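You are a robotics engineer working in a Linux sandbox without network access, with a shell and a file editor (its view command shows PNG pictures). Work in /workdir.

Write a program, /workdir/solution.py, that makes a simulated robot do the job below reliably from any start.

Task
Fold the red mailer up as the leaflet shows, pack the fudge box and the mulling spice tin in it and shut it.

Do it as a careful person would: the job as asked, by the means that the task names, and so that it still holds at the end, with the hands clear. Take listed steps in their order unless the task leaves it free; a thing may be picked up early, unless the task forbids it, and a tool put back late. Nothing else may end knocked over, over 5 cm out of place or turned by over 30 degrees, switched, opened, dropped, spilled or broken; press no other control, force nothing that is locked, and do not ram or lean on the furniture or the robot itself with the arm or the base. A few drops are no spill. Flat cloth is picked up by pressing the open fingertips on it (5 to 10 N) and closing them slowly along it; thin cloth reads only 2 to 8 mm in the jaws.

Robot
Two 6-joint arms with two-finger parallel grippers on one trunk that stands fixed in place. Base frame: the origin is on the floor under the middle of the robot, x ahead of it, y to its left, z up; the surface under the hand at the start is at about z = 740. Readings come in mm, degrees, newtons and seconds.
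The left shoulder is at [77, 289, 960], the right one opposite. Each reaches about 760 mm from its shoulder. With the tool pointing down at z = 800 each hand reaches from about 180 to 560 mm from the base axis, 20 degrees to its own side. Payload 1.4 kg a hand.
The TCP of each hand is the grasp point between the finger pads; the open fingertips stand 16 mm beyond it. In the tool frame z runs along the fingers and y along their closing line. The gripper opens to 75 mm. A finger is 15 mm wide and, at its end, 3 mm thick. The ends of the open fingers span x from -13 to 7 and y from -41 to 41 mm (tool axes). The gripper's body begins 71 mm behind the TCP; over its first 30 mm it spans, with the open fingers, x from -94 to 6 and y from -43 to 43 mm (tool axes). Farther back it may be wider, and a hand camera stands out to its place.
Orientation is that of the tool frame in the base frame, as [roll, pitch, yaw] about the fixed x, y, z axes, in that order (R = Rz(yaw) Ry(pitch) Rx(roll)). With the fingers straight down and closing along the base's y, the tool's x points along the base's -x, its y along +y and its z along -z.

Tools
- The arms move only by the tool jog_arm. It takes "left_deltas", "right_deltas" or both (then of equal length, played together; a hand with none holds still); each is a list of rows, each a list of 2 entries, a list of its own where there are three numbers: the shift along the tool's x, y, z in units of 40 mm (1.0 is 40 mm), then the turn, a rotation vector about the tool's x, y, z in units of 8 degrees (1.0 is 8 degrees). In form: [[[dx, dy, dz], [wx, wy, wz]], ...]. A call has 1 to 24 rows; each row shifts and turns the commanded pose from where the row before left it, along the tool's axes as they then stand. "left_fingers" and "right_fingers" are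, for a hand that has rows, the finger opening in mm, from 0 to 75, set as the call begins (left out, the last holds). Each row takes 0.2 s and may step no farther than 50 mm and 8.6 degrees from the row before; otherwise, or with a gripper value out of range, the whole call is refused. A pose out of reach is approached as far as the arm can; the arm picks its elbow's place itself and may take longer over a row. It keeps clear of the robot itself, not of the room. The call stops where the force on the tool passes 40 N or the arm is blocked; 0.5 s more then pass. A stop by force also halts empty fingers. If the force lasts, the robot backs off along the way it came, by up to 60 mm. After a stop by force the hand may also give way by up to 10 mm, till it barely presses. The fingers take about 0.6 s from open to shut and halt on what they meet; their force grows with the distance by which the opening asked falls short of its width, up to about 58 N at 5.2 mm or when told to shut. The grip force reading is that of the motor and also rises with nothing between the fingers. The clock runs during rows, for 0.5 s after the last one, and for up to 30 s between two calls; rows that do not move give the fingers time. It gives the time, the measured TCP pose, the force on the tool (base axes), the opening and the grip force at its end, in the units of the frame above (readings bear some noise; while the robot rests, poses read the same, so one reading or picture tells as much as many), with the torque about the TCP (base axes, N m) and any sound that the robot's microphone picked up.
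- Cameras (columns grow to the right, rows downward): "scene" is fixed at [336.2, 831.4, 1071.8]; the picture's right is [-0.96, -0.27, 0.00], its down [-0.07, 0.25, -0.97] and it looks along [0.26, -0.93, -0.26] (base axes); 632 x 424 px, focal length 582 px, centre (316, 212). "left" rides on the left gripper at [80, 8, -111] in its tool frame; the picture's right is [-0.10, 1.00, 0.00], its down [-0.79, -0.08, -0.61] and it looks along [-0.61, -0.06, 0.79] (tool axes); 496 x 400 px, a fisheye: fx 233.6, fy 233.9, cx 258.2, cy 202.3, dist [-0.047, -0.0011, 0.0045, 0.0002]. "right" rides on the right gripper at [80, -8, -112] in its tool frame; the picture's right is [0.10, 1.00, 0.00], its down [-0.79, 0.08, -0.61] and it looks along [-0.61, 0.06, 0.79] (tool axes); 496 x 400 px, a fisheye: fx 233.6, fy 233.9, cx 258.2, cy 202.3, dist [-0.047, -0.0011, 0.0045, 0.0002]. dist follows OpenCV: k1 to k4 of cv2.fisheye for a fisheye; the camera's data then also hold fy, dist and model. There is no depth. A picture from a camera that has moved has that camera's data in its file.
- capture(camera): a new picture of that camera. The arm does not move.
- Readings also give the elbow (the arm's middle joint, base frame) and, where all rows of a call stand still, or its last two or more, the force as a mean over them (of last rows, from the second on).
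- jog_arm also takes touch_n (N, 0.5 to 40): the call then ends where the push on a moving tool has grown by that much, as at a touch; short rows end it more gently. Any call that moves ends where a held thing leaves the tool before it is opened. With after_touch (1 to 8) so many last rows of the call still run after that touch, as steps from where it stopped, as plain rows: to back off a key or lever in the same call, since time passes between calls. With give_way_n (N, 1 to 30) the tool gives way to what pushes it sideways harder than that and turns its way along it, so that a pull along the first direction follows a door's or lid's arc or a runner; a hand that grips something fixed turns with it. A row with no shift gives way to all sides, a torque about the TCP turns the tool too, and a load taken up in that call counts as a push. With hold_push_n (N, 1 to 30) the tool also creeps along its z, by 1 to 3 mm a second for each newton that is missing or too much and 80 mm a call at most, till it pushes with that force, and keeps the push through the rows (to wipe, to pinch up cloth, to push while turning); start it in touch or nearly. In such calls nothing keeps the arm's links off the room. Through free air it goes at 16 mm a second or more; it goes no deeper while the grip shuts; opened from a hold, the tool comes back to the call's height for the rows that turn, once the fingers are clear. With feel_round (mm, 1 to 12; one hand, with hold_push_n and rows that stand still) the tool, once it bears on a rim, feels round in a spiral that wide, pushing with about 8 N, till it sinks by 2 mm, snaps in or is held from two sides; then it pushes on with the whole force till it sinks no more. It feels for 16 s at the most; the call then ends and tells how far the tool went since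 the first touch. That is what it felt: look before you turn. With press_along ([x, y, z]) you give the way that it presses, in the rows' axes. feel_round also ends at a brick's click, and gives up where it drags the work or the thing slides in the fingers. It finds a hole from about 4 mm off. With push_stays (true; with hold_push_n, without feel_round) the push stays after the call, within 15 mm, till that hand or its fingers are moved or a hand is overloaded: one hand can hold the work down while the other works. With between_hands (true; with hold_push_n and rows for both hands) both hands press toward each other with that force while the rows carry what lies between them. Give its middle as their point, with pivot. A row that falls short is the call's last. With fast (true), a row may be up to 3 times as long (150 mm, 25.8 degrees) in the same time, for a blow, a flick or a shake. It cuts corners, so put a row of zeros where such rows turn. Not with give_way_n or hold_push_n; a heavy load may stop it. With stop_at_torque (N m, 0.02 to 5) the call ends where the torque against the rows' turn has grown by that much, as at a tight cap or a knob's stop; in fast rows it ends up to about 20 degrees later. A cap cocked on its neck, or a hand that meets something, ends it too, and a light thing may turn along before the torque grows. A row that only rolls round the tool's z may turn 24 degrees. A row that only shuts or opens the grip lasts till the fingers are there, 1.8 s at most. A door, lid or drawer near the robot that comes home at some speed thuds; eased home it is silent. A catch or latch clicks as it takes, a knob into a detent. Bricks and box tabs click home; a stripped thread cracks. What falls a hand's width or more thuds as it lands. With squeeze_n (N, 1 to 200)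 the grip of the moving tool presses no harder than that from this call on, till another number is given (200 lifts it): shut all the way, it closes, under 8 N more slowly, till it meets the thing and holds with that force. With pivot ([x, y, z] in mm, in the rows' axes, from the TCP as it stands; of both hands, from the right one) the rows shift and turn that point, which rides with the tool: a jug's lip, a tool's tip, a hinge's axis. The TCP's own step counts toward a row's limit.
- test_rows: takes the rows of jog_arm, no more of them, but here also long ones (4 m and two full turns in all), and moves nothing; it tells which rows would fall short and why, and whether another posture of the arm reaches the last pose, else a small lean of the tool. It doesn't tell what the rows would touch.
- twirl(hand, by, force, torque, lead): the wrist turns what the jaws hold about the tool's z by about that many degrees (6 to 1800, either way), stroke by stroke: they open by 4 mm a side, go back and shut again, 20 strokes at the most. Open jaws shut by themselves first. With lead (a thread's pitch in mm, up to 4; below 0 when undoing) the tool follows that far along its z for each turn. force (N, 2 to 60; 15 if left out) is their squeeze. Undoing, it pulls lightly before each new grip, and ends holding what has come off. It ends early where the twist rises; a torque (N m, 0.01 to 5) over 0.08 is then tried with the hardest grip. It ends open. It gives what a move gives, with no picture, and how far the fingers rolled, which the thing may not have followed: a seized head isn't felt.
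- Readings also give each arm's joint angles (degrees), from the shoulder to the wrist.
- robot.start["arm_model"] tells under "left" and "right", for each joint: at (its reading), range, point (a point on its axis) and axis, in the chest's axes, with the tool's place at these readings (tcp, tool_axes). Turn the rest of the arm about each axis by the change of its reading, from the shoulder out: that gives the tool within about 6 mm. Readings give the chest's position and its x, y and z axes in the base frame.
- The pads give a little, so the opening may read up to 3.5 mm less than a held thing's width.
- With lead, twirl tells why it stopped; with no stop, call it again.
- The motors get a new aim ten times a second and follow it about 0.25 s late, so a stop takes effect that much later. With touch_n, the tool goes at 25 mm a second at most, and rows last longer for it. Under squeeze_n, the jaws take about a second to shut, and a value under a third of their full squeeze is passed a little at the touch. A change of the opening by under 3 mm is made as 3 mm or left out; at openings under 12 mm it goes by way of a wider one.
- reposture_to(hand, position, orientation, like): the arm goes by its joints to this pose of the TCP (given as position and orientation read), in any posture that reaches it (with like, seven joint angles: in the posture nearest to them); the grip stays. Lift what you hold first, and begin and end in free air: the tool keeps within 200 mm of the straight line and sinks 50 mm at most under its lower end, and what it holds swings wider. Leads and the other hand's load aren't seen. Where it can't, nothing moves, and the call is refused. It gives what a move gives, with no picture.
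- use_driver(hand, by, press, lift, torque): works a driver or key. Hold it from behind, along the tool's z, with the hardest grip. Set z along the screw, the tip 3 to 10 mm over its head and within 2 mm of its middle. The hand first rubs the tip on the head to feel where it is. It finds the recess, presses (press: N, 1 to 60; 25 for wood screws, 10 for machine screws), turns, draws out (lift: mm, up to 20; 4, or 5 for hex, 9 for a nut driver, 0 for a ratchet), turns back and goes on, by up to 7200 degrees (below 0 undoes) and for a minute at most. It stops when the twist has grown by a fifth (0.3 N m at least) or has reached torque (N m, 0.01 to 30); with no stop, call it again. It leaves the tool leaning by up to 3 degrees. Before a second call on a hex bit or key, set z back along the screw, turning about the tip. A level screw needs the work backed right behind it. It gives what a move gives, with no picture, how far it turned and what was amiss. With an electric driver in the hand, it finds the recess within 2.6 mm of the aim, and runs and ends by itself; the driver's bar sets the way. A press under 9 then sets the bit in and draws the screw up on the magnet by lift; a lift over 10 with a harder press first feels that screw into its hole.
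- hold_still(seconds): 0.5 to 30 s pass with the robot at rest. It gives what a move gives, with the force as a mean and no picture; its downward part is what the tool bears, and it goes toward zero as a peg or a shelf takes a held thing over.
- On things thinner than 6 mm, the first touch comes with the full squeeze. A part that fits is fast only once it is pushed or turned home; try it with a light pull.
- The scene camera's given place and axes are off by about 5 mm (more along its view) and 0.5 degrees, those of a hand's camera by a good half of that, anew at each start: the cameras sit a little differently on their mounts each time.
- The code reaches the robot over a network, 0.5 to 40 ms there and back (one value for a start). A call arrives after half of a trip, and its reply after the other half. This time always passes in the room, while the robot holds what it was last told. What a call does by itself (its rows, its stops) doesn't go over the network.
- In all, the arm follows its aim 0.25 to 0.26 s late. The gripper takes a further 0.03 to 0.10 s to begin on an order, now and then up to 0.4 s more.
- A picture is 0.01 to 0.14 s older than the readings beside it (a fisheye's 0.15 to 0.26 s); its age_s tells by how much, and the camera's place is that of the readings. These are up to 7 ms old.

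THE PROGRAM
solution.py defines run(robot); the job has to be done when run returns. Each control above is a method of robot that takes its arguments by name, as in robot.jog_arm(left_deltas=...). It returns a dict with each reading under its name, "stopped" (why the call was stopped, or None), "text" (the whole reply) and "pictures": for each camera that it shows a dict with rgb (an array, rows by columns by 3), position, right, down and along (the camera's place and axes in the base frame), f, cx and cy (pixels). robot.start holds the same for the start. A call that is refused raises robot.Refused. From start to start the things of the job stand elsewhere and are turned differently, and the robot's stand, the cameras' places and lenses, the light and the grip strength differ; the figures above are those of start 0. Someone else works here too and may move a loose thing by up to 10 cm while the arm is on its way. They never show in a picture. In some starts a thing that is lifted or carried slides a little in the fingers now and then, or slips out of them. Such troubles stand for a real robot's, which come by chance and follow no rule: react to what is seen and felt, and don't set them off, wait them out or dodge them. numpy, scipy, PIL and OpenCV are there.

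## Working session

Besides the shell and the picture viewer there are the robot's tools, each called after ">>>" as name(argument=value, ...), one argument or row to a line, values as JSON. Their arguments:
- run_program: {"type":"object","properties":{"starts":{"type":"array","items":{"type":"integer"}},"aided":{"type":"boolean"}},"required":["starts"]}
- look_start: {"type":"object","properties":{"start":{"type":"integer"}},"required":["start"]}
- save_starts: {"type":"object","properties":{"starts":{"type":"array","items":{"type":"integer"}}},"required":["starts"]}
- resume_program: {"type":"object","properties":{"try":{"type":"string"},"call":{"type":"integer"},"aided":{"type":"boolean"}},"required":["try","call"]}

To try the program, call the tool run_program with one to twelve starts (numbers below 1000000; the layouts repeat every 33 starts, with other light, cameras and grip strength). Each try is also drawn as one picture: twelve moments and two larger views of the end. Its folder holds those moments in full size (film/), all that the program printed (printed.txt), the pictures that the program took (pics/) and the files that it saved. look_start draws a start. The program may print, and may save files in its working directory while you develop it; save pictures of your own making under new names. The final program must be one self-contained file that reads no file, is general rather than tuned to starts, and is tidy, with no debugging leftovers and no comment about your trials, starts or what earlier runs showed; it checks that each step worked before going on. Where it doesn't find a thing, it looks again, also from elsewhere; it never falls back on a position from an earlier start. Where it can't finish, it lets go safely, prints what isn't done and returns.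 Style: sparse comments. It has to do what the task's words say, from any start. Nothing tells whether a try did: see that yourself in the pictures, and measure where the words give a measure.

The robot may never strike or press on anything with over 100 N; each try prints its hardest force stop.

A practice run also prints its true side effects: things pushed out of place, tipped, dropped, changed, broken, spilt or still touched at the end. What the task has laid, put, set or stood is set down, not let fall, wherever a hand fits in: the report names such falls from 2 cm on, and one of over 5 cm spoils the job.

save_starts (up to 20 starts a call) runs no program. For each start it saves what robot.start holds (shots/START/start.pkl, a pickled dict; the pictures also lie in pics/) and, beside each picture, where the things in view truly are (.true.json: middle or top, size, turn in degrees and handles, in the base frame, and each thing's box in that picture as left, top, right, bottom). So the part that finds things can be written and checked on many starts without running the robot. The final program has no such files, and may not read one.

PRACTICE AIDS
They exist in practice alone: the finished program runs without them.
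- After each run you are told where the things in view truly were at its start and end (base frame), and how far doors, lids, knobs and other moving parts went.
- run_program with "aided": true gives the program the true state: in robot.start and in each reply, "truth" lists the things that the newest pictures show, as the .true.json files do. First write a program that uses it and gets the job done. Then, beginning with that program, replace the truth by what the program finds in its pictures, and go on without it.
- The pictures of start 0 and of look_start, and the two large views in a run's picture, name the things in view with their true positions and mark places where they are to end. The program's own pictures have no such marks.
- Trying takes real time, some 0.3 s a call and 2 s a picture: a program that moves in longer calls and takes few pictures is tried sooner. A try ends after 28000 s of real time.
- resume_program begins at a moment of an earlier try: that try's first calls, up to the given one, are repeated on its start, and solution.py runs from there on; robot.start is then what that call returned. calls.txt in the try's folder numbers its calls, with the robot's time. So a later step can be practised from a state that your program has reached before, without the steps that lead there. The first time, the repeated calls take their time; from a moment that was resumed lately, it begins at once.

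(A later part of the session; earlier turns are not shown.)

```bash
cd /workdir; cat src/c_mailer.py src/d_sight.py
```

```text
# ---------------------------------------------------------------- the mailer
# Its frame: x to the right, y toward the lid, z up from the table. Outlines are those of the flat blank.

OUT = {'left': -1, 'right': 1}


def both_sides(half):
    return half + [(-x, y) for x, y in half[::-1]]


PANELS = {  # parent, a point on the crease, the way out from it, outline
    'base': (None, (0, 0), (0, 0), both_sides([(93.3, -56.5), (93.3, 56.5)])),
    'front wall': ('base', (0, -56.5), (0, -1),
                   both_sides([(0, -109), (8, -112), (11, -120), (90, -120), (90, -56.5)])),
    'back wall': ('base', (0, 56.5), (0, 1), both_sides([(90, 56.5), (90, 119.4)])),
    'lid': ('back wall', (0, 119.4), (0, 1), both_sides([(82, 119.4), (82, 229)])),
    'tuck flap': ('lid', (0, 229), (0, 1), both_sides([(77, 229), (77, 266), (72, 279), (59, 284)]))}
EAR = [(90, 61), (141, 61), (141, 103.5), (116, 116.5), (90, 116.5)]
for _side, _s in OUT.items():
    for _name, _parent, _x, _outline in (
            ('front ear', 'front wall', 90, [(x, -y) for x, y in EAR[::-1]]),
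            ('back ear', 'back wall', 90, EAR),
            ('outer wall', 'base', 93.3, [(93.3, -58), (156.3, -58), (156.3, 58), (93.3, 58)]),
            ('wall top', _side + ' outer wall', 156.3, [(156.3, -53), (163.1, -52.5), (163.1, 52.5), (156.3, 53)]),
            ('inner wall', _side + ' wall top', 163.1, [(163.1, -52.5), (223.5, -51), (223.5, 51), (163.1, 52.5)]),
            ('lid wing', 'lid', 82, [(82, 122), (100, 127), (120, 146), (134, 170), (134, 203), (82, 221)])):
        PANELS[_side + ' ' + _name] = (_parent, (_s * _x, 0), (_s, 0), [(_s * x, y) for x, y in _outline[::_s]])
NAMES = list(PANELS)
CREASES = NAMES[1:]


def hangs_on(name, crease):
    return name == crease or (name != 'base' and hangs_on(PANELS[name][0], crease))


def panel_map():
    grid = np.full((900, 1000), -1, np.int16)
    for k, name in enumerate(NAMES):
        cv2.fillPoly(grid, [np.round((np.array(PANELS[name][3]) + [250, 140]) * 32).astype(np.int32)], k, shift=4)
    return grid


def panel_at(flat):
    cell = np.clip(np.round((flat[..., :2] + [250, 140]) * 2), 0, [999, 899]).astype(int)
    return PANEL_MAP[cell[..., 1], cell[..., 0]]


def rim(outline, spacing, inset=0):
    """Rows of x, y, the way out, and the number of the outline's side."""
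    corners, rows = np.array(outline, float), []
    for k, (a, b) in enumerate(zip(corners, np.roll(corners, -1, 0))):
        length = norm(b - a)
        if length > 2 * inset + 1:
            d = (b - a) / length
            out = np.array([d[1], -d[0]]) * np.sign(cv2.contourArea(corners.astype(np.float32), True))
            rows += [[*(a + d * t), *out, k] for t in np.linspace(inset, length - inset, int(length / spacing) + 1)]
    return np.array(rows)


def dots(outline, spacing=7):
    corners = np.array(outline, np.float32)
    lo, hi = corners.min(0), corners.max(0)
    inside = [(x, y) for x in np.arange(lo[0], hi[0], spacing) for y in np.arange(lo[1], hi[1], spacing)
              if cv2.pointPolygonTest(corners, (float(x), float(y)), True) > 2]
    flat = np.r_[rim(outline, 4)[:, :2], np.reshape(inside, (-1, 2))]
    return np.c_[flat, np.full(len(flat), 1.5)]


PANEL_MAP = panel_map()
DOTS = {name: dots(panel[3]) for name, panel in PANELS.items()}
RIM = np.vstack([np.c_[r, np.full(len(r), k)] for k, r in enumerate(rim(p[3], 5, 3) for p in PANELS.values())])
CUT = panel_at(RIM[:, :2] + 1.2 * RIM[:, 2:4]) < 0
HANGS = np.array([[hangs_on(name, crease) for crease in CREASES] for name in NAMES])
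PIVOTS = np.array([[*p[1], 1.5] for p in PANELS.values()])
AXES = np.array([[p[2][1], -p[2][0], 0.] for p in PANELS.values()])


def frames(angles):
    """Where each panel of the flat blank is when the creases stand at these angles."""
    F = {'base': np.eye(4)}
    for name, at, axis in zip(CREASES, PIVOTS[1:], AXES[1:]):
        R = turn(axis * angles.get(name, 0))
        F[name] = F[PANELS[name][0]] @ pose(at - R @ at, R)
    return F


def card_dots(angles, without=()):
    return np.vstack([apply(M, DOTS[name]) for name, M in frames(angles).items() if name not in without])


def first_hit(F, eye, points):
    """How far along the rays to the points the first panel lies, in shares of their lengths."""
    nearest = np.full(len(points), np.inf)
    for k, M in enumerate(F):
        start, way = (eye - M[:3, 3]) @ M[:3, :3], (points - eye) @ M[:3, :3]
        for z in (.2, 2.8):
            t = (z - start[2]) / (way[:, 2] + 1e-9)
            hit = (t > 0) & (panel_at(start + way * t[:, None]) == k)
            nearest[hit] = np.minimum(nearest[hit], t[hit])
    return nearest


# ---------------------------------------------------------------- sight

class View:
    """A hand's picture with the light's colour cast taken out and the robot's own parts masked."""

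    def __init__(self, hands, h):
        self.arm = arm = hands.arm[h]
        self.pic = pic = hands.picture(h)
        self.q, self.load = arm.q.copy(), arm.load.copy()
        rgb = pic['rgb'].astype(np.float32)
        if arm.white is None:
            low = rgb.min(2)
            white = np.median(rgb[low > np.percentile(low, 70)], 0)
            arm.white = white / white.mean()
        r, g, b = cv2.split(cv2.GaussianBlur(rgb / arm.white, (0, 0), .6))
        self.blue, self.warm, self.tan = b, (r - b) / (r + b + 15), (g - b) / (r + 25)
        self.green = (g - r) / (g + r + 15)
        self.free = clear_of_robot(self.camera(), arm, hands.arm[OTHER[h]])
        self.card = (self.warm > .33) & (r > 1.15 * g)
        self.light = (self.warm < .15) & (b > .45 * np.percentile(b, 95))

    def camera(self, cal=None):
        return self.arm.camera(self.q, cal, self.load)


def clear_of_robot(C, arm, mate):
    """The pixels that show neither the camera's own hand nor the other arm."""
    rows, columns = arm.lens['rgb'].shape[:2]
    v = rays(arm.lens, C, np.stack(np.meshgrid(np.arange(3.5, columns, 8), np.arange(3.5, rows, 8)), -1))
    balls = arm_balls(mate.h, mate.q, mate.width)
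    way = apply(mate.now() @ inv(mate.reading), balls[:, :3]) - C[:3, 3]
    hidden = (v @ way.T > np.sqrt(np.maximum((way ** 2).sum(1) - (balls[:, 3] + 4) ** 2, 0))).any(2) | (v @ C[:3, 2] < .52)
    hidden = cv2.resize(hidden.astype(np.uint8), (columns, rows), interpolation=cv2.INTER_NEAREST)
    for corners, _ in hand_hulls(arm.width)[:5]:
        a, b = np.triu_indices(len(corners))
        pixels = project(arm.lens, arm.mount, (corners[a] + corners[b]) / 2)
        cv2.fillConvexPoly(hidden, cv2.convexHull(np.round(pixels).astype(np.int32)), 1)
    return 1 - cv2.dilate(hidden, np.ones((7, 7), np.uint8))


def card_edges(F, eye, use):
    """Points of the outline against the background and of cut edges that face the eye."""
    rows = np.nonzero(use[RIM[:, 5].astype(int)])[0]
    M = F[RIM[rows, 5].astype(int)]
    mid = M[:, :3, 3] + M[:, :3, 0] * RIM[rows, :1] + M[:, :3, 1] * RIM[rows, 1:2] + 1.5 * M[:, :3, 2]
    out, face = M[:, :3, 0] * RIM[rows, 2:3] + M[:, :3, 1] * RIM[rows, 3:4], M[:, :3, 2]
    along, ray = np.cross(face, out), mid - eye
    across = np.cross(along, ray)
    across *= np.sign((across * out).sum(1, keepdims=True) + 1e-9) / (norm(across, axis=1, keepdims=True) + 1e-9)
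    X = mid + 1.5 * face * np.sign((across * face).sum(1, keepdims=True))
    broad = norm(np.cross(along, ray), axis=1) > .3 * norm(ray, axis=1)
    outline = broad & np.isinf(first_hit(F, eye, np.r_[X + .9 * across, X + 4 * across])).reshape(2, -1).all(0)
    cut = broad & CUT[rows] & ((out * ray).sum(1) < -.4 * norm(ray, axis=1))
    cut[cut] = ((first_hit(F, eye, mid[cut] + 1.5 * out[cut]) > .99)
                & (np.abs(first_hit(F, eye, mid[cut] + 5 * out[cut]) - 1) > .02))
    both = lambda a, b: np.r_[a[outline], b[cut]]
    return both(X, mid), both(along, along), both(across, across), both(rows, rows), both(~outline, cut)


def edges_in_view(lens, free, C, F, use):
    """The edge points that a camera has in view, with their pixels, ways along and across, and pixels per mm."""
    X, along, across, rows, cut = card_edges(F, C[:3, 3], use)
    u = project(lens, C, X)
    keep = sample(free, u) > .5
    X, along, across, rows, cut, u = (a[keep] for a in (X, along, across, rows, cut, u))
    t = project(lens, C, X + along) - u
    n = np.c_[t[:, 1], -t[:, 0]] / (norm(t, axis=1, keepdims=True) + 1e-9)
    n *= np.sign(((project(lens, C, X + across) - u) * n).sum(1, keepdims=True))
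    slope = np.column_stack([((project(lens, C, X + .1 * e) - u) * n).sum(1) * 10 for e in np.eye(3)])
    return dict(X=X, rows=rows, cut=cut, u=u, t=t, n=n, slope=slope)


def edge_jacobian(e, chosen, C, F):
    """How the chosen points move across their edges with the camera and the creases, and their variance."""
    X, g, rows, cut = (e[k][chosen] for k in ('X', 'slope', 'rows', 'cut'))
    pivots = np.einsum('kij,kj->ki', F[1:, :3, :3], PIVOTS[1:]) + F[1:, :3, 3]
    axes = np.einsum('kij,kj->ki', F[1:, :3, :3], AXES[1:])
    swing = np.einsum('nkj,nj->nk', np.cross(axes, X[:, None] - pivots), g) * HANGS[RIM[rows, 5].astype(int)]
    _, side, count = np.unique(RIM[rows, 4] + 20 * RIM[rows, 5], return_inverse=True, return_counts=True)
    return (np.c_[-g @ C[:3, :3], np.radians(np.c_[np.cross(g, X - C[:3, 3]) @ C[:3, :3], swing])],
            (.3 + .3 * cut + .2 * (g * g).sum(1)) * (1 + count[side] / 3))


def find_edges(view, C, F, use, reach):
    """Adds to each edge point its pixel offset, whether it was found, and whether the picture denies it."""
    e = edges_in_view(view.pic, view.free, C, F, use)
    u, t, n, cut = e['u'], e['t'], e['n'], e['cut']
    s = np.arange(-reach - 3.5, reach + 3.6, .5)
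    line = u[:, None] + n[:, None] * s[:, None]
    blue, warm, tan = (np.mean([sample(image, line + k * t[:, None]) for k in ks], 0) for image, ks in (
        (view.blue, (-1.5, 0, 1.5)), (view.warm, (-1.5, 0, 1.5)), (view.tan, (-3, -1.5, 0, 1.5, 3))))
    inner, before, at, after, outer = slice(0, -14), slice(6, -8), slice(7, -7), slice(8, -6), slice(14, None)
    level = (blue[:, inner] + blue[:, outer]) / 2
    step = ((warm[:, inner] > .25) & (warm[:, outer] < .16) & (blue[:, outer] > 1.6 * blue[:, inner] + 12)
            & (blue[:, at] <= level) & (blue[:, after] > level))
    step_at = .5 * (level - blue[:, at]) / np.maximum(blue[:, after] - blue[:, at], 1e-3)
    ridge = ((tan[:, at] - np.maximum(tan[:, inner], tan[:, outer]) > .035) & (warm[:, at] > .15)
             & (tan[:, at] >= tan[:, before]) & (tan[:, at] > tan[:, after]))
    ridge_at = .25 * (tan[:, after] - tan[:, before]) / np.maximum(2 * tan[:, at] - tan[:, after] - tan[:, before], 1e-6)
    seen = np.where(cut[:, None], ridge, step) & (sample(view.free, line[:, at]) > .5)
    offsets = s[at] + np.where(cut[:, None], ridge_at, step_at)
    i, j = np.arange(len(u)), np.where(seen, np.abs(offsets), 1e9).argmin(1)
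    found, middle = seen[i, j], len(s) // 2
    on = lambda mask, k: sample(mask, line[:, middle + k]) > .5
    denied = ~found & np.where(cut, on(view.card, 0) | on(view.light, 0), on(view.card, 6) | on(view.light, -6))
    return dict(e, offset=offsets[i, j], found=found, denied=denied)


def edge_score(e):
    weight = np.where(e['cut'], .7, 1)
    return (weight * (e['found'] / (1 + (e['offset'] / 3) ** 2) - .7 * e['denied'])).sum()


def panel_frames(angles):
    return np.array(list(frames(dict(zip(CREASES, angles))).values()))


def fit_edges(view, guess, start, spread, use, reaches):
    """Fits the camera's pose in the mailer's frame and the creases' angles; gives them with their information."""
    (C0, angles0), (C, angles) = guess, start
    prior = inv(spread)
    for reach in reaches:
        F = panel_frames(angles)
        e = find_edges(view, C, F, use, reach)
        (J, variance), offset = edge_jacobian(e, e['found'], C, F), e['offset'][e['found']]
        off, d = np.r_[gap(C0, C), angles - angles0], np.zeros(len(prior))
        for scale in (.6, .4, .3, .3):
            w = 1 / variance / (1 + ((offset - J @ d) / max(1, scale * reach)) ** 2) ** 2
            information = (J.T * w) @ J
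            d = np.linalg.solve(prior + information, (J.T * w) @ offset - prior @ off)
        pull = (J.T * w) @ (offset - J @ d)
        C, angles = C @ nudge(d[:6]), angles + d[6:]
    return C, angles, information, pull


def sweep(view, C, F, use, shift, spin):
    """Searches for the slide and turn on the table that lays the model over the red in the picture."""
    X, _, across, _, cut = card_edges(F, C[:3, 3], use)
    X, across = X[~cut][::2], across[~cut][::2]
    body = np.vstack([apply(M, DOTS[name][::40]) for M, name, wanted in zip(F, NAMES, use) if wanted])
    points = np.r_[X + 6 * across, X - 6 * across, body]
    signs = np.r_[-np.ones(len(X)), np.ones(len(X) + len(body))]
    image = np.pad((view.card.astype(np.float32) - view.light) * view.free, 1)
    random = np.random.default_rng(0)
    size = np.array([shift, shift, spin])
    trials = np.r_[np.zeros((1, 3)), random.uniform(-1, 1, (int(np.clip(shift ** 2 * spin / 300, 300, 9000)), 3)) * size]
    for jitter in (.12, .06, .03, .015, 0):
        c, s = np.cos(np.radians(trials[:, 2:])), np.sin(np.radians(trials[:, 2:]))
        moved = np.stack([c * points[:, 0] - s * points[:, 1] + trials[:, :1], s * points[:, 0] + c * points[:, 1]
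                          + trials[:, 1:2], 0 * c + points[:, 2]], -1)
        u = np.clip(np.round(project(view.pic, C, moved)) + 1, 0, np.array(image.shape[::-1]) - 1).astype(int)
        scores = image[u[..., 1], u[..., 0]] @ signs / len(signs) - .01 * ((trials / size) ** 2).sum(1)
        best = trials[np.argsort(-scores)[:25]]
        trials = np.r_[best, np.repeat(best, 12, 0) + random.normal(size=(300, 3)) * jitter * np.clip(size, 15, [130, 130, 70])]
    return pose([*best[0, :2], 0], rot('z', best[0, 2]))


class Tracker:
    """Kalman filter over both arms' calibration, the mailer's place and its creases' angles."""
    CAL = {'left': slice(0, 30), 'right': slice(30, 60)}
    PLACE, ANGLES = slice(60, 63), slice(63, None)

    def __init__(self, hands):
        self.hands = hands
        self.x = np.r_[CAL_MEAN, CAL_MEAN, 400, 0, 0, np.zeros(len(CREASES))]
        self.P = np.diag(np.r_[CAL_SPREAD, CAL_SPREAD, 200, 200, 180, np.full(len(CREASES), .2)] ** 2)
        self.rocking, self.table_edge = .1, 290

    @property
    def B(self):
        return planar(*self.x[self.PLACE])

    @property
    def angles(self):
        return dict(zip(CREASES, self.x[self.ANGLES]))

    def doubt(self, name):
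        k = 63 + CREASES.index(name)
        return np.sqrt(self.P[k, k])

    def expect(self, angles, spread):
        for name, angle in angles.items():
            k = 63 + CREASES.index(name)
            self.x[k], self.P[k], self.P[:, k] = angle, 0, 0
            self.P[k, k] = spread ** 2

    def loosen(self, spread, *names):
        for name in names:
            k = 63 + CREASES.index(name)
            self.P[k, k] += spread ** 2

    def moved(self, shift, spin, to=None):
        if to is not None:
            self.x[self.PLACE] = *to[:2, 3], yaw_of(to)
        self.P[self.PLACE, self.PLACE] += np.diag([shift, shift, spin]) ** 2

    def predict(self, view, x):
        """The camera in the mailer's frame, and how it and the angles change with the state."""
        seen_from = lambda x: inv(planar(*x[self.PLACE])) @ view.camera(x[self.CAL[view.arm.h]])
        C, J = seen_from(x), np.zeros((6 + len(CREASES), len(x)))
        for k in np.r_[self.CAL[view.arm.h], self.PLACE]:
            J[:6, k] = gap(C, seen_from(x + .01 * (np.arange(len(x)) == k))) / .01
        J[6:, self.ANGLES] = np.eye(len(CREASES))
        return C, J

    def noise(self, C):
        rock = np.column_stack([gap(C, nudge(v) @ C) for v in np.diag([0, 0, 1.5, 1, 1, 0]) * self.rocking])
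        N = np.diag(np.r_[[.4] * 3, [.1] * 3, [.3] * len(CREASES)] ** 2)
        N[:6, :6] += rock @ rock.T
        return N

    def match(self, view, search, spin=0):
        """Fits the model to the picture; search gives ranges for the creases that may stand anywhere."""
        C0, J = self.predict(view, self.x)
        spread = J @ self.P @ J.T + self.noise(C0)
        guess = C0, self.x[self.ANGLES]
        C, angles = pose(R=rot('z', -spin)) @ C0, guess[1].copy()
        use = ~HANGS[:, [CREASES.index(name) for name in search]].any(1)
        shift = 3 * np.sqrt(np.trace(spread[:3, :3]) / 2 + np.trace(spread[3:6, 3:6]) * 4)
        if shift > 14:
            yaw = np.sqrt(self.P[62, 62])
            C = inv(sweep(view, C, panel_frames(angles), use, min(shift, 230), min(3 * yaw + 3, 30))) @ C
        wide = (16, 12) if shift > 30 else ()
        C, angles = fit_edges(view, guess, (C, angles), spread, use, wide + (9, 6, 4))[:2]
        for name, (low, high) in search.items():
            k = CREASES.index(name)
            use = ~HANGS[:, [CREASES.index(n) for n in list(search)[list(search).index(name) + 1:]]].any(1)

            def merit(angle):
                F = panel_frames(np.where(np.arange(len(angles)) == k, angle, angles))
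                return edge_score(find_edges(view, C, F, use, 4)) - ((angle - guess[1][k]) / self.doubt(name)) ** 2 / 2

            angles[k] = max(np.arange(low, high + 1, 4), key=merit)
        C, angles, information, pull = fit_edges(view, guess, (C, angles), spread, use, (6, 4, 3, 2.5))
        e, off = find_edges(view, C, panel_frames(angles), use, 2.5), np.r_[gap(C0, C), angles - guess[1]]
        found, surprise = e['found'].sum(), off @ np.linalg.solve(spread, off)
        good = found > 25 and e['denied'].sum() < .35 * found and surprise < 45
        return dict(C=C, angles=angles, information=information, pull=pull, good=good, score=edge_score(e) - surprise / 2,
                    edges=e, surprise=surprise)

    def promise(self, h, P, names):
        """The largest doubt about these creases that a look from this hand pose would leave."""
        arm, F = self.hands.arm[h], panel_frames(self.x[self.ANGLES])
        W = P @ arm.mount
        C = inv(self.B) @ W
        e = edges_in_view(arm.lens, clear_of_robot(W, arm, self.hands.arm[OTHER[h]]), C, F, np.ones(len(NAMES), bool))
        ray = rays(arm.lens, W, e['u'])
        on_light = W[0, 3] + ray[:, 0] * (W[2, 3] - TABLE) / np.maximum(-ray[:, 2], 1e-3) > self.table_edge + 15
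        J, variance = edge_jacobian(e, on_light | e['cut'], C, F)
        prior = np.diag(np.r_[[4] * 3, [1] * 3, np.sqrt(np.diag(self.P)[self.ANGLES]) + .3] ** -2)
        doubts = np.sqrt(np.diag(inv(prior + (J.T / (variance * (1 + 2 * e['cut'][on_light | e['cut']]))) @ J)))
        return max([norm(doubts[:3])] + [doubts[6 + CREASES.index(name)] for name in names])

    def absorb(self, view, fit):
        one = np.eye(len(fit['pull']))
        soften = inv(one + fit['information'] @ self.noise(fit['C']))
        information, pull = soften @ fit['information'], soften @ fit['pull']
        x = self.x.copy()
        x[self.PLACE] = *(B := view.camera() @ inv(fit['C']))[:2, 3], x[62] + wrap(yaw_of(B) - x[62])
        for _ in range(3):
            C, J = self.predict(view, x)
            gain = self.P @ J.T @ inv(one + information @ J @ self.P @ J.T)
            off = np.r_[gap(fit['C'], C), x[self.ANGLES] - fit['angles']] + J @ (self.x - x)
            x = self.x + gain @ (pull - information @ off)
        P = self.P - gain @ information @ J @ self.P
        self.x, self.P = x, (P + P.T) / 2
        for h, arm in self.hands.arm.items():
            before = arm.now()
            arm.cal = x[self.CAL[h]].copy()
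            arm.goal = arm.now() @ inv(before) @ arm.goal

    def look(self, h, search=None):
        """Takes a picture and brings the state up to date; tells whether the mailer was recognised."""
        self.view = view = View(self.hands, h)
        view.arm.sight_tips(view.pic)
        offsets = np.arange(6) + self.CAL[h].start
        self.P[offsets, offsets] += .06 ** 2
        search, sure = search or {}, self.P.copy()
        dump_look(self, view, search); self.searched = search #dev
        if self.P[62, 62] > 90 ** 2:
            fit = max((self.match(view, search, spin) for spin in range(0, 360, 45)), key=lambda f: f['score'])
        else:
            fit = self.match(view, search)
        for shift, spin, bend in ((8, 3, 4), (45, 12, 6)):
            if fit['good']:
                break
            report_look(self, view, fit, 'BAD') #dev
            self.moved(shift, spin)
            self.loosen(bend, *[name for name, angle in self.angles.items() if abs(angle) > 3])
            fit = self.match(view, search)
        if fit['good']:
            before = self.B, view.camera() #dev
            self.absorb(view, fit)
            report_look(self, view, fit, 'ok', before) #dev
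        else:
            report_look(self, view, fit, 'LOST') #dev
            self.P = sure
        return fit['good']


ITEMS = {'fudge box': dict(size=(125, 42, 18), squeeze=11), 'mulling spice tin': dict(size=(80, 48, 18), squeeze=22)}
BEARINGS = np.array([[np.cos(a), np.sin(a)] for a in np.arange(32) * np.pi / 16])
CELL, CORNER = 1.6, np.array([120, -680])


def from_above(view, height, *images):
    """The images as they would look on a level plane; columns run along x, rows along y."""
    x, y = np.meshgrid(np.arange(448) * CELL + CORNER[0], np.arange(848) * CELL + CORNER[1])
    u = project(view.pic, view.camera(), np.stack([x, y, np.full(x.shape, height)], -1)).astype(np.float32)
    return [cv2.remap(image.astype(np.float32), u[..., 0], u[..., 1], cv2.INTER_LINEAR) for image in images]


def near_edge(view):
    """The x at which the table begins, or None if the picture does not show it."""
    card, light, free = (image[150:-150] for image in from_above(view, TABLE, view.card, view.light, view.free))
    seen = (free > .99) & (card < .5)
    share = ((light > .5) & seen).sum(0)[:140] / np.maximum(seen.sum(0)[:140], 1)
    known = seen.sum(0)[:140] > 60
    off = np.nonzero(known & (share < .6))[0]
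    if known[60:].all():
        return CORNER[0] + CELL * (off.max() + 4 if len(off) else known.argmax())


def item_blobs(view, name, height):
    """Outlines of patches of the item's colour, and which of their points border on what is in view."""
    tan, green, blue, card, light, free = from_above(view, height, view.tan, view.green, view.blue, view.card, view.light, view.free)
    ground, free = (card + light > .5) & (free > .99), free > .99
    if name == 'fudge box':
        tan = cv2.GaussianBlur(tan - .5 * green * (green > -.12), (0, 0), 1)
        plain = np.where((light > .9) & free, tan, np.median(tan[(light > .9) & free]) if (light[free] > .9).any() else 0)
        plain = cv2.medianBlur(np.clip(plain[::4, ::4] * 1000 + 100, 0, 255).astype(np.uint8), 25)
        tan -= (cv2.resize(plain.astype(np.float32), tan.shape[::-1]) - 100) / 1000
        masks = [(tan > level) & (green < .02) & (green > -.2) for level in (.016, .028, .05, .09)]
    else:
        masks = [(green > level) & (tan > -.02) for level in (.07, .14)]
    smooth = cv2.GaussianBlur(blue, (0, 0), 4)
    texture = np.abs(cv2.GaussianBlur(blue, (0, 0), .8) - smooth) / (smooth + 10)
    a, b, _ = ITEMS[name]['size']
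    square = lambda n: np.ones((n, n), np.uint8)
    open_view = cv2.erode(free.astype(np.uint8), square(7))
    for mask in masks:
        mask = cv2.morphologyEx((mask & free).astype(np.uint8), cv2.MORPH_CLOSE, square(3))
        for contour in cv2.findContours(cv2.morphologyEx(mask, cv2.MORPH_OPEN, square(5)), cv2.RETR_EXTERNAL,
                                        cv2.CHAIN_APPROX_NONE)[0]:
            area, cells = cv2.contourArea(contour), contour[:, 0]
            if not .3 < area * CELL ** 2 / (a * b) < 4 or area < .75 * cv2.contourArea(cv2.convexHull(contour)):
                continue
            filled = cv2.drawContours(np.zeros_like(mask), [contour], 0, 1, -1)
            around = (cv2.dilate(filled, square(21)) > cv2.dilate(filled, square(9))) & free
            inside = filled > 0
            lettered = np.median(texture[inside]) > .009 and np.median(tan[inside]) > .035
            if around.any() and lettered and (height > TABLE + 10 or ground[around].mean() > .93):
                yield cells * CELL + CORNER, open_view[cells[:, 1], cells[:, 0]] > 0


def find_item(view, name, plausible, floor=TABLE):
    """The item's underside pose and its size as it lies, or None if it is not seen at a plausible place."""
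    eye, fits = view.camera()[:3, 3], []
    a, b, c = ITEMS[name]['size']
    for outline, shown in item_blobs(view, name, floor + 9):
        reach, middle = outline @ BEARINGS.T, np.r_[outline.mean(0), floor]
        shown, far = shown[reach.argmax(0)], norm(middle - eye)
        if far > 720 or not plausible(middle):
            continue
        for size, handicap in (((a, b, c), 0), ((a, c, b), 1.2)):
            corners = np.array(block((-size[0] / 2, -size[1] / 2, 0), (size[0] / 2, size[1] / 2, size[2])))

            def misfit(v):
                X = corners @ rot('z', v[2]).T + [v[0], v[1], floor] - eye
                d = ((eye + X * (floor + 9 - eye[2]) / X[:, 2:])[:, :2] @ BEARINGS.T).max(0) - reach.max(0) - v[3]
                return np.r_[np.where(shown | (d < 0), d, .05 * d), 2 * v[3]]

            for yaw in (0, 60, 120):
                fit = least_squares(misfit, [*middle[:2], yaw, 0], loss='soft_l1', f_scale=2, max_nfev=20)
                error = np.sqrt(2 * fit.cost / len(BEARINGS)) * 200 / max(200, far) + handicap + 3 * (1 - shown.mean())
                if error < 3.4:
                    fits.append(dict(pose=pose([*fit.x[:2], floor], rot('z', fit.x[2])), size=size, doubt=error + far / 250))
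    return min(fits, key=lambda fit: fit['doubt'], default=None)
```

```bash
cd /workdir; cat src/e_motion.py src/f_items.py
```

```text
# ---------------------------------------------------------------- getting about

UP = np.array([0, 0, 1.])
REST = {h: pose([290, 370 * SIDE[h], 930], DOWN) for h in HANDS}
FAR_LIMIT = 605  # the leaflet's stand leans back from beyond here


def raised(P, dz):
    return pose([0, 0, dz]) @ P


def backed(P, by):
    return P @ pose([0, 0, -by])


def tilted(camera, x=0, y=0):
    """The camera's side toward an azimuth, the fingers tilted by so many degrees toward x and y."""
    return facing(camera, np.degrees(np.arctan2(y, x)), np.hypot(x, y))


def mirrored(s, p, way, point=TIP):
    """A pose given for the mailer's right side, on the side s."""
    camera, x, y = way
    return put([s * p[0], p[1], p[2]], tilted(camera if s > 0 else 180 - camera, s * x, y), point)


def bearing(h, p):
    d = np.asarray(p)[:2] - [60, 300 * SIDE[h]]
    return np.degrees(np.arctan2(d[1], d[0])), norm(d)


def joint_way(h, poses, fine):
    """Poses between these, turning joint by joint while the fingertips go straight."""
    way, qs = [], [inverse(h, P)[0] for P in poses]
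    for a, b, P, Q in zip(qs, qs[1:], poses, poses[1:]):
        n = int(max(norm(gap(P, Q)[:3]), 5 * np.abs(b - a).max()) / fine) + 1
        for t in np.arange(1, n) / n:
            J = forward(h, a + (b - a) * t)
            J[:3, 3] += apply(P, TIP) * (1 - t) + apply(Q, TIP) * t - apply(J, TIP)
            way.append(J)
        way.append(Q)
    return way


class Mover:
    """Moves the hands about the mailer and looks at it."""

    def __init__(self, robot):
        self.hands = Hands(robot)
        self.eye = Tracker(self.hands)
        self.lying = {}

    B = property(lambda self: self.eye.B)
    angles = property(lambda self: self.eye.angles)

    def panel(self, name, **angles):
        return frames({**self.angles, **{k.replace('_', ' '): v for k, v in angles.items()}})[name]

    def obstacles(self):
        unsure = {name: self.eye.doubt(name) for name in CREASES if self.eye.doubt(name) > 3.5}
        points = [apply(self.B, card_dots({name: angle + k * unsure.get(name, 0) for name, angle in self.angles.items()}))
                  for k in ((0, -1, 1) if unsure else (0,))]
        for item in self.lying.values():
            a, b, c = item['size']
            points.append(apply(item['pose'], list(product(np.linspace(-a, a, 12) / 2, np.linspace(-b, b, 5) / 2, [c]))))
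        return np.vstack(points)

    def room(self, h, P, opening, points):
        """Least room, in mm or thirds of a degree, that the arm has in this pose."""
        mate = self.hands.arm[OTHER[h]]
        q, margin = inverse(h, P)
        balls = arm_balls(h, q, opening)
        few, near = points[::6], points[norm(points - apply(P, [0, 0, -90]), axis=1) < 190]
        limit = max([FAR_LIMIT] + [item['pose'][0, 3] + 90 for item in self.lying.values()])
        return min(3 * margin, stand_gap(h, balls) + 8, ball_gap(balls, arm_balls(mate.h, mate.q, mate.width)) + 4,
                   ((balls[:, :3] - [limit, 0, TABLE]) @ unit([-1, 0, .55]) - balls[:, 3]).min() + 10,
                   min(apply(P, corners)[:, 2].min() for corners, _ in hand_hulls(opening)) - TABLE,
                   np.min(hull_gaps(P, opening, near), initial=60), ball_gap(balls[6:16], np.c_[few, np.zeros(len(few))]))

    def travel(self, h, goal, opening=None, want=18):
        """Takes the hand through free air to a pose in the base frame."""
        arm, points = self.hands.arm[h], self.obstacles()
        start, wide = arm.goal, max(arm.width, opening or 0)
        ends = [(apply(P, TIP), self.room(h, P, wide, points) - 1) for P in (start, goal)]

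        def lack(route, worst):
            most, skip = 0, 0
            for P in joint_way(h, [start, *route, goal], 12):
                if (skip := skip - 1) < 0:
                    need = min([want] + [room + .15 * norm(apply(P, TIP) - p) for p, room in ends])
                    spare = self.room(h, P, wide, points) - need
                    most, skip = max(most, -spare), spare // 16
                    if most >= worst:
                        break
            return most

        lift = lambda P, z: raised(P, max(0, TABLE + z - P[2, 3]))
        outs = lambda P: [[], [backed(P, 70)], [lift(P, 110)], [lift(P, 180)], [lift(backed(P, 70), 150)],
                          [backed(P, 70), lift(backed(P, 120), 220)], [lift(backed(P, 70), 290)]]
        routes = [a + middle + b[::-1] for middle in ([], [REST[h]], [raised(REST[h], 80)])
                  for a, b in product(outs(start), outs(goal))]
        length = lambda route: sum(norm(gap(P, Q) * [1, 1, 1, 2, 2, 2]) for P, Q in zip([start, *route], [*route, goal]))
        least, best = np.inf, None
        for route in sorted(routes, key=length):
            if (lacking := lack(route, least)) < least:
                least, best = lacking, route
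            if least < 1.5:
                break
        if least > 1.5 or ends[1][1] < 6: say('travel', h, 'lack', round(least), 'ends', round(ends[0][1]), round(ends[1][1])) #dev
        if least > want - 2:
            raise Trouble('the %s hand finds no clear way' % h)
        if not self.hands.move(**{h: joint_way(h, [start, *best, goal], 38)}, step=45, spin=8.3, squeeze_n=200,
                               fingers={} if opening is None else {h: opening}):
            raise Trouble('the %s hand was stopped on its way' % h)

    def reach(self, h, P, opening=None):
        self.travel(h, self.B @ P, opening)

    def rest(self, *hands):
        for h in hands:
            self.travel(h, REST[h])

    def go(self, h, poses, force=None, point=TIP, opening=None, **options):
        """Moves one hand; poses and forces are in the mailer's frame."""
        poses = [self.B @ P for P in (poses if isinstance(poses, list) else [poses])]
        if force is not None:
            options['force'] = {h: (np.asarray(force, float) @ self.B[:3, :3].T, point)}
        if opening is not None:
            options['fingers'] = {h: opening}
        return self.hands.move(**{h: poses}, **options)

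    def at(self, h):
        return inv(self.B) @ self.hands.arm[h].now()

    def aim(self, h):
        return inv(self.B) @ self.hands.arm[h].goal

    def approach(self, h, P, opening):
        """Goes to a pose near the work, or to the one that a function gives, and takes its bearings from there."""
        wanted = P if callable(P) else lambda: P
        for _ in range(3):
            self.reach(h, wanted(), opening)
            if not self.eye.look(h):
                self.inspect(h)
            elif norm(gap(self.aim(h), wanted())[:3]) < 12:
                return
        self.reach(h, wanted(), opening)

    def viewpoints(self, h, names):
        F, points, arm = frames(self.angles), self.obstacles(), self.hands.arm[h]
        target = apply(self.B, np.mean([apply(F[name], DOTS[name]).mean(0) for name in ('base', *names, *names)], 0))
        azimuth, views = bearing(h, target)[0], [(self.eye.promise(h, arm.goal, names) - .3, arm.goal)]
        for tilt, aside, camera, far in product((15, 35, 55), (-55, -15, 25, 65), (-70, 0, 70), (110, 190)):
            P = put(target, facing(azimuth + 180 + camera, azimuth - SIDE[h] * aside, tilt), (20, 0, far))
            if apply(P, [0, 0, -150])[0] < 520 and self.room(h, P, arm.width, points) > 24:
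                views.append((self.eye.promise(h, P, names) + norm(gap(arm.goal, P) * [1, 1, 1, 2, 2, 2]) / 600, P))
        return [P for _, P in sorted(views, key=lambda view: view[0])]

    def inspect(self, h, search=None, within=2.5):
        """Looks, from one place after another, till the mailer is found and the creases' angles are known."""
        search, tried = dict(search or {}), []
        for _ in range(4):
            for P in self.viewpoints(h, search):
                if all(norm(gap(P, Q) * [1, 1, 1, 2, 2, 2]) > 90 for Q in tried):
                    tried.append(P)
                    with suppress(Trouble):
                        if P is not self.hands.arm[h].goal:
                            self.travel(h, P)
                        break
            if self.eye.look(h, search):
                search = {name: span for name, span in search.items() if self.eye.doubt(name) > within}
                if not search:
                    return
        raise Trouble('the %s cannot be made out' % ' and '.join(search or ['mailer']))


# ---------------------------------------------------------------- the loose things

WORK_BLANK = planar(385, -155, 5)
DRAG_SPOTS = [(s * x, y) for s in (-1, 1) for x, y in ((114, -86), (114, 86), (106, 185), (190, 0))]
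MIDDLE = np.array([0, 45, 3.])
OUTLOOKS = [(340, 250, 30), (300, 420, 5), (460, 400, 30), (300, 150, 5), (440, 180, 35)]  # x, y, tilt


def stroke(h, points, camera, edge):
    """Poses that take the fingertip through these points, as far as the table and the arm's room go."""
    poses, balls = [], []
    for p in points:
        azimuth, far = bearing(h, p)
        P = put(p, facing(azimuth + 180 + camera, azimuth, np.clip((far - 420) / 3.5, 0, 40)))
        q, margin = inverse(h, P)
        b = arm_balls(h, q, 0)
        if margin < 8 or stand_gap(h, b) < 15 or p[0] < edge + 15:
            break
        poses.append(P)
        balls.append(b)
    return poses, balls


def level_way(h, G, start, spot, yaws):
    """Poses that carry a thing just over the table to a spot, turned to whichever yaw suits the arm best."""
    ways = []
    for yaw, round_about in product(yaws, (0, 360)):
        by = wrap(yaw - yaw_of(start))
        by -= np.sign(by) * round_about
        way = [raised(planar(*(start[:2, 3] + (spot - start[:2, 3]) * t), yaw_of(start) + by * t * t) @ G, 12)
               for t in np.linspace(0, 1, 12)]
        ways.append((min(min(inverse(h, P)[1] for P in way[2:]), 25) - abs(by) / 100, way))
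    return max(ways, key=lambda way: way[0])[1]


class Clearer(Mover):
    """Finds the things on the table and lays them out for the work."""

    def __init__(self, robot):
        super().__init__(robot)
        self.edges, self.hand_for = [], {}

    def glance(self, h):
        found = self.eye.look(h)
        view = self.eye.view
        if found and (edge := near_edge(view)) is not None:
            self.edges.append(edge)
            self.eye.table_edge = np.median(self.edges)
        for name in ITEMS:
            self.spot(view, name)

    def spot(self, view, name):
        """Keeps the best sighting of a thing on the table; tells whether that is a sure one."""
        def plausible(p):
            x, y, _ = apply(inv(self.B), p)
            return self.eye.table_edge - 40 < p[0] < 715 and (abs(x) > 100 or abs(y) > 65 or self.angles['back wall'] < 45)

        item, doubt = find_item(view, name, plausible), self.lying.get(name, {'doubt': 9})['doubt']
        if item and item['doubt'] < doubt + .2:
            self.lying[name], doubt = item, item['doubt']
        return doubt < 3.2

    def look_out(self, h, x, y, tilt):
        P = put([x, SIDE[h] * y, TABLE + 170], facing(180, 0, tilt))
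        if self.room(h, P, 75, self.obstacles()) > 20:
            self.travel(h, P, 75)

    def survey(self):
        """Finds everything, and learns from the blank where the hands truly are."""
        for h in HANDS:
            self.glance(h)
        self.rest(*HANDS)
        for h in HANDS:
            target = np.clip(apply(self.B, MIDDLE), [330, -150, 0], [450, 150, 999])
            azimuth = bearing(h, target)[0]
            for camera, aside, tilt, far in ((70, 0, 15, 120), (0, 60, 40, 130), (-70, -30, 30, 110)):
                P = put(target, facing(azimuth + 180 + SIDE[h] * camera, azimuth - SIDE[h] * aside, tilt), (20, 0, far))
                if self.room(h, P, 75, self.obstacles()) > 30:
                    self.travel(h, P, 75)
                    self.glance(h)
            self.look_out(h, *OUTLOOKS[0])
            self.glance(h)
        if self.eye.P[62, 62] > 3 ** 2:
            raise Trouble('the mailer is not found')
        self.hand_for = dict(zip(sorted(ITEMS, key=lambda name: -self.place_of(name)[1, 3]), HANDS))

    def place_of(self, name):
        """Where a thing lies; if that is not known, it is looked for from one place after another."""
        if name not in self.lying:
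            hands = sorted(HANDS, key=lambda h: h != self.hand_for.get(name))
            for h, (x, y, tilt) in product(hands, OUTLOOKS):
                with suppress(Trouble):
                    self.look_out(h, x, y, tilt)
                    if self.spot(View(self.hands, h), name):
                        break
            self.rest(*HANDS)
        if name not in self.lying:
            raise Trouble('the %s is not found' % name)
        return self.lying[name]['pose']

    def grasp_for(self, h, item):
        """The most upright grasp across the thing for which the arm has room, in the thing's frame."""
        points, best = self.obstacles(), (0, None)
        points = points[points[:, 2] > item['pose'][2, 3] + item['size'][2] + 3]
        points = np.r_[points, np.zeros((1, 3))]
        for camera, along, across in product((0, 180), (0, 12, -12, 24, -24, 36, -36), (0, 7, -7)):
            G = put([0, 0, max(4 + abs(along) / 12 + abs(across) / 3, item['size'][2] - 22)], tilted(camera, along, across))
            room = min(self.room(h, raised(item['pose'] @ G, z), 75, points) for z in (25, 60))
            merit = min(room, 24) - abs(along) / 4 - abs(across) / 2
            if room > 15 and inverse(h, item['pose'] @ G)[1] > 5 and merit > best[0]:
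                best = merit, G
        return best[1]

    def close_look(self, h, name, P):
        """Tells whether the thing still lies where it was thought to."""
        self.travel(h, P, 75)
        was = self.lying[name]['pose']
        item = find_item(View(self.hands, h), name, lambda p: norm(p - was[:3, 3]) < 170)
        report_item(self, name, item) #dev
        if not item:
            del self.lying[name]
            return False
        self.lying[name] = item
        item['pose'] = item['pose'] @ pose(R=rot('z', 180 * (abs(wrap(yaw_of(item['pose']) - yaw_of(was))) > 90)))
        return norm(gap(was, item['pose'])[:2]) < 20 and abs(gap(was, item['pose'])[5]) < 15

    def rake(self, h, name):
        """Draws a thing that lies too far for a grasp nearer with the fingertips."""
        p = self.place_of(name)[:3, 3]
        azimuth, far = bearing(h, p)
        out = rot('z', azimuth)[:, 0]
        if not self.close_look(h, name, put(p + 70 * UP - max(40, far - 580) * out, facing(azimuth + 180, azimuth, 44))):
            return
        item = self.lying[name]
        depth = (np.array(item['size'][:2]) / 2 / (np.abs(out @ item['pose'][:3, :2]) + 1e-6)).min()
        P = max((put(item['pose'][:3, 3] + out * (depth + 22) + 9 * UP, facing(azimuth + camera, azimuth, tilt))
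                 for camera, tilt in ((180, 42), (125, 48), (-125, 48), (100, 52), (-100, 52))),
                key=lambda P: min(inverse(h, raised(P, 25))[1], 4))
        self.travel(h, raised(pose(-out * 50) @ P, 45), 0)
        self.hands.move(**{h: [raised(P, 25), P, pose(-out * 125) @ P]}, step=14)
        self.hands.move(**{h: raised(pose(-out * 115) @ P, 55)})
        item['pose'] = pose(-out * 110) @ item['pose']

    def holds(self, h, width):
        return abs(self.hands.arm[h].width - width + 1) < 4.5

    def carry(self, h, way, item):
        """Tells whether the thing got to the end of the way; if it is held up, it is taken back and set down."""
        hands, start, arrived = self.hands, self.hands.arm[h].goal, False
        hands.carrying = True
        with suppress(Trouble):
            arrived = hands.move(**{h: way})
        hands.carrying = False
        held = self.holds(h, item['size'][1])
        if held and not arrived:
            passed = np.argmin([norm(gap(P, hands.arm[h].now())) for P in way])
            hands.move(**{h: way[:passed][::-1] + [raised(start, 12), start]})
        return arrived and held

    def pick(self, h, name):
        """Takes hold of a thing; gives the grasp in its frame and the thing."""
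        for _ in range(9):
            place = self.place_of(name)
            G = self.grasp_for(h, self.lying[name])
            if G is None:
                self.rake(h, name)
            elif self.close_look(h, name, raised(place @ G, 60)):
                item = self.lying[name]
                P = item['pose'] @ G
                self.hands.move(**{h: [raised(P, 28), P]}, fingers={h: item['size'][1] + 27}, step=16)
                self.hands.settle(h, within=2)
                self.hands.grip(h, 0, wait=9, squeeze_n=ITEMS[name]['squeeze'])
                show(self, 'picked', [h]) #dev
                if self.holds(h, item['size'][1]):
                    return G, self.lying.pop(name)
                self.hands.grip(h, 75, squeeze_n=200)
                self.hands.move(**{h: raised(P, 60)})
        raise Trouble('the %s cannot be picked up' % name)

    def set_aside(self, name):
        """Lays a thing at the side of the table, clear of the folding."""
        h, card = self.hand_for[name], apply(self.B, card_dots({}))[:, :2]
        spot = next((np.array([400, SIDE[h] * y]) for y in (480, 510, 540) if norm(card - [400, SIDE[h] * y], axis=1).min() > 80),
                    np.array([400, SIDE[h] * 560]))
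        for _ in range(4):
            G, item = self.pick(h, name)
            way = level_way(h, G, item['pose'], spot, (0, 180))
            if min(inverse(h, P)[1] for P in way[2:]) < 5:
                way = level_way(h, G, item['pose'], spot, range(0, 360, 30))
            if self.carry(h, way, item):
                self.hands.move(**{h: raised(way[-1], -13)}, step=7)
            self.hands.grip(h, 75, squeeze_n=200)
            place = self.hands.arm[h].now() @ inv(G)
            self.lying[name] = dict(item, pose=planar(*place[:2, 3], yaw_of(place)))
            P = raised(self.hands.arm[h].goal, 60)
            self.hands.move(**{h: P})
            self.close_look(h, name, P)
            if norm(self.place_of(name)[:2, 3] - spot) < 35:
                return self.rest(h)
        raise Trouble('the %s cannot be set aside' % name)

    def set_both_aside(self):
        for name in ITEMS:
            if abs(self.place_of(name)[1, 3]) < 445:
                self.set_aside(name)

    def drag(self, goal, press=8):
        """Drags the flat blank toward a pose under two fingertips."""
        hands, B = self.hands, self.B
        by, middle = wrap(yaw_of(goal) - yaw_of(B)), apply(B, MIDDLE)
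        shift = apply(goal, MIDDLE) - middle
        count = int(max(norm(shift) / 25, abs(by) / 8)) + 1
        course = [pose(middle + shift * t, rot('z', by * t)) @ pose(-middle) @ B for t in np.arange(count + 1)[:9] / count]
        ways = {h: [] for h in HANDS}
        for h, spot in product(HANDS, DRAG_SPOTS):
            points = [apply(M, (*spot, 3)) for M in course]
            poses, balls = max((stroke(h, points, a, self.eye.table_edge) for a in (0, -50, 50, -100, 100)),
                               key=lambda option: len(option[0]))
            ways[h].append((np.array(spot), poses, balls))
        plans = []
        for (a, left, left_balls), (b, right, right_balls) in product(ways['left'], ways['right']):
            n = 0
            while n < min(len(left), len(right)) and norm(a - b) > 200 and ball_gap(left_balls[n], right_balls[n]) > 30:
                n += 1
            plans.append((n - norm((a + b) / 2 - MIDDLE[:2]) / 60 + norm(a - b) / 1000 - 99 * (n < 2), dict(left=left[:n], right=right[:n]), a, b))
        merit, way, a, b = max(plans, key=lambda plan: plan[0])
        say('drag', a, b, len(way['left']), 'of', count + 1) #dev
        if merit < -50:
            raise Trouble('the blank cannot be moved')
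        for h in HANDS:
            with suppress(Trouble):
                self.travel(h, raised(way[h][0], 45), 0)
        if any(norm(gap(hands.arm[h].goal, raised(way[h][0], 45))) > 1 for h in HANDS):
            self.rest(*HANDS)
            for h in HANDS:
                self.travel(h, raised(way[h][0], 45), 0)
        if not self.eye.look('right') or norm(gap(B, self.B)[:2]) > 15:
            return
        hands.move(**{h: [raised(w[0], 8), raised(w[0], -1)] for h, w in way.items()}, step=12, wait=0)
        hands.move(force={h: (-press * UP, TIP) for h in way})
        pushes = {h: (press * (.55 * np.array([unit(apply(Q, TIP) - apply(P, TIP)) for P, Q in zip(w, w[1:])]) - UP), TIP)
                  for h, w in way.items()}
        hands.move(**{h: w[1:] for h, w in way.items()}, force=pushes, step=22)
        self.eye.moved(14, 6, course[len(way['left']) - 1])
        hands.move(**{h: [raised(hands.arm[h].now(), z) for z in (3, 40, 100)] for h in way})
        if not self.eye.look('right') | self.eye.look('left'):
            self.eye.moved(80, 180)
            self.rest(*HANDS)
            if not self.eye.look('right') | self.eye.look('left'):
                self.inspect('right')

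    def lay_out_blank(self):
        """Draws the blank clear of whatever stands behind it, turns it there and slides it to the working place."""
        for _ in range(16):
            off, middle = gap(self.B, WORK_BLANK), apply(self.B, MIDDLE)
            if norm(off[:2]) < 14 and abs(off[5]) < 6:
                return self.rest('left')
            if abs(off[5]) < 25:
                self.drag(WORK_BLANK)
            else:
                yaw = yaw_of(self.B) if middle[0] > 400 else yaw_of(WORK_BLANK)
                self.drag(planar(365, -90, yaw) @ pose(-MIDDLE * [1, 1, 0]))
        raise Trouble('the blank does not get to the working place')
```

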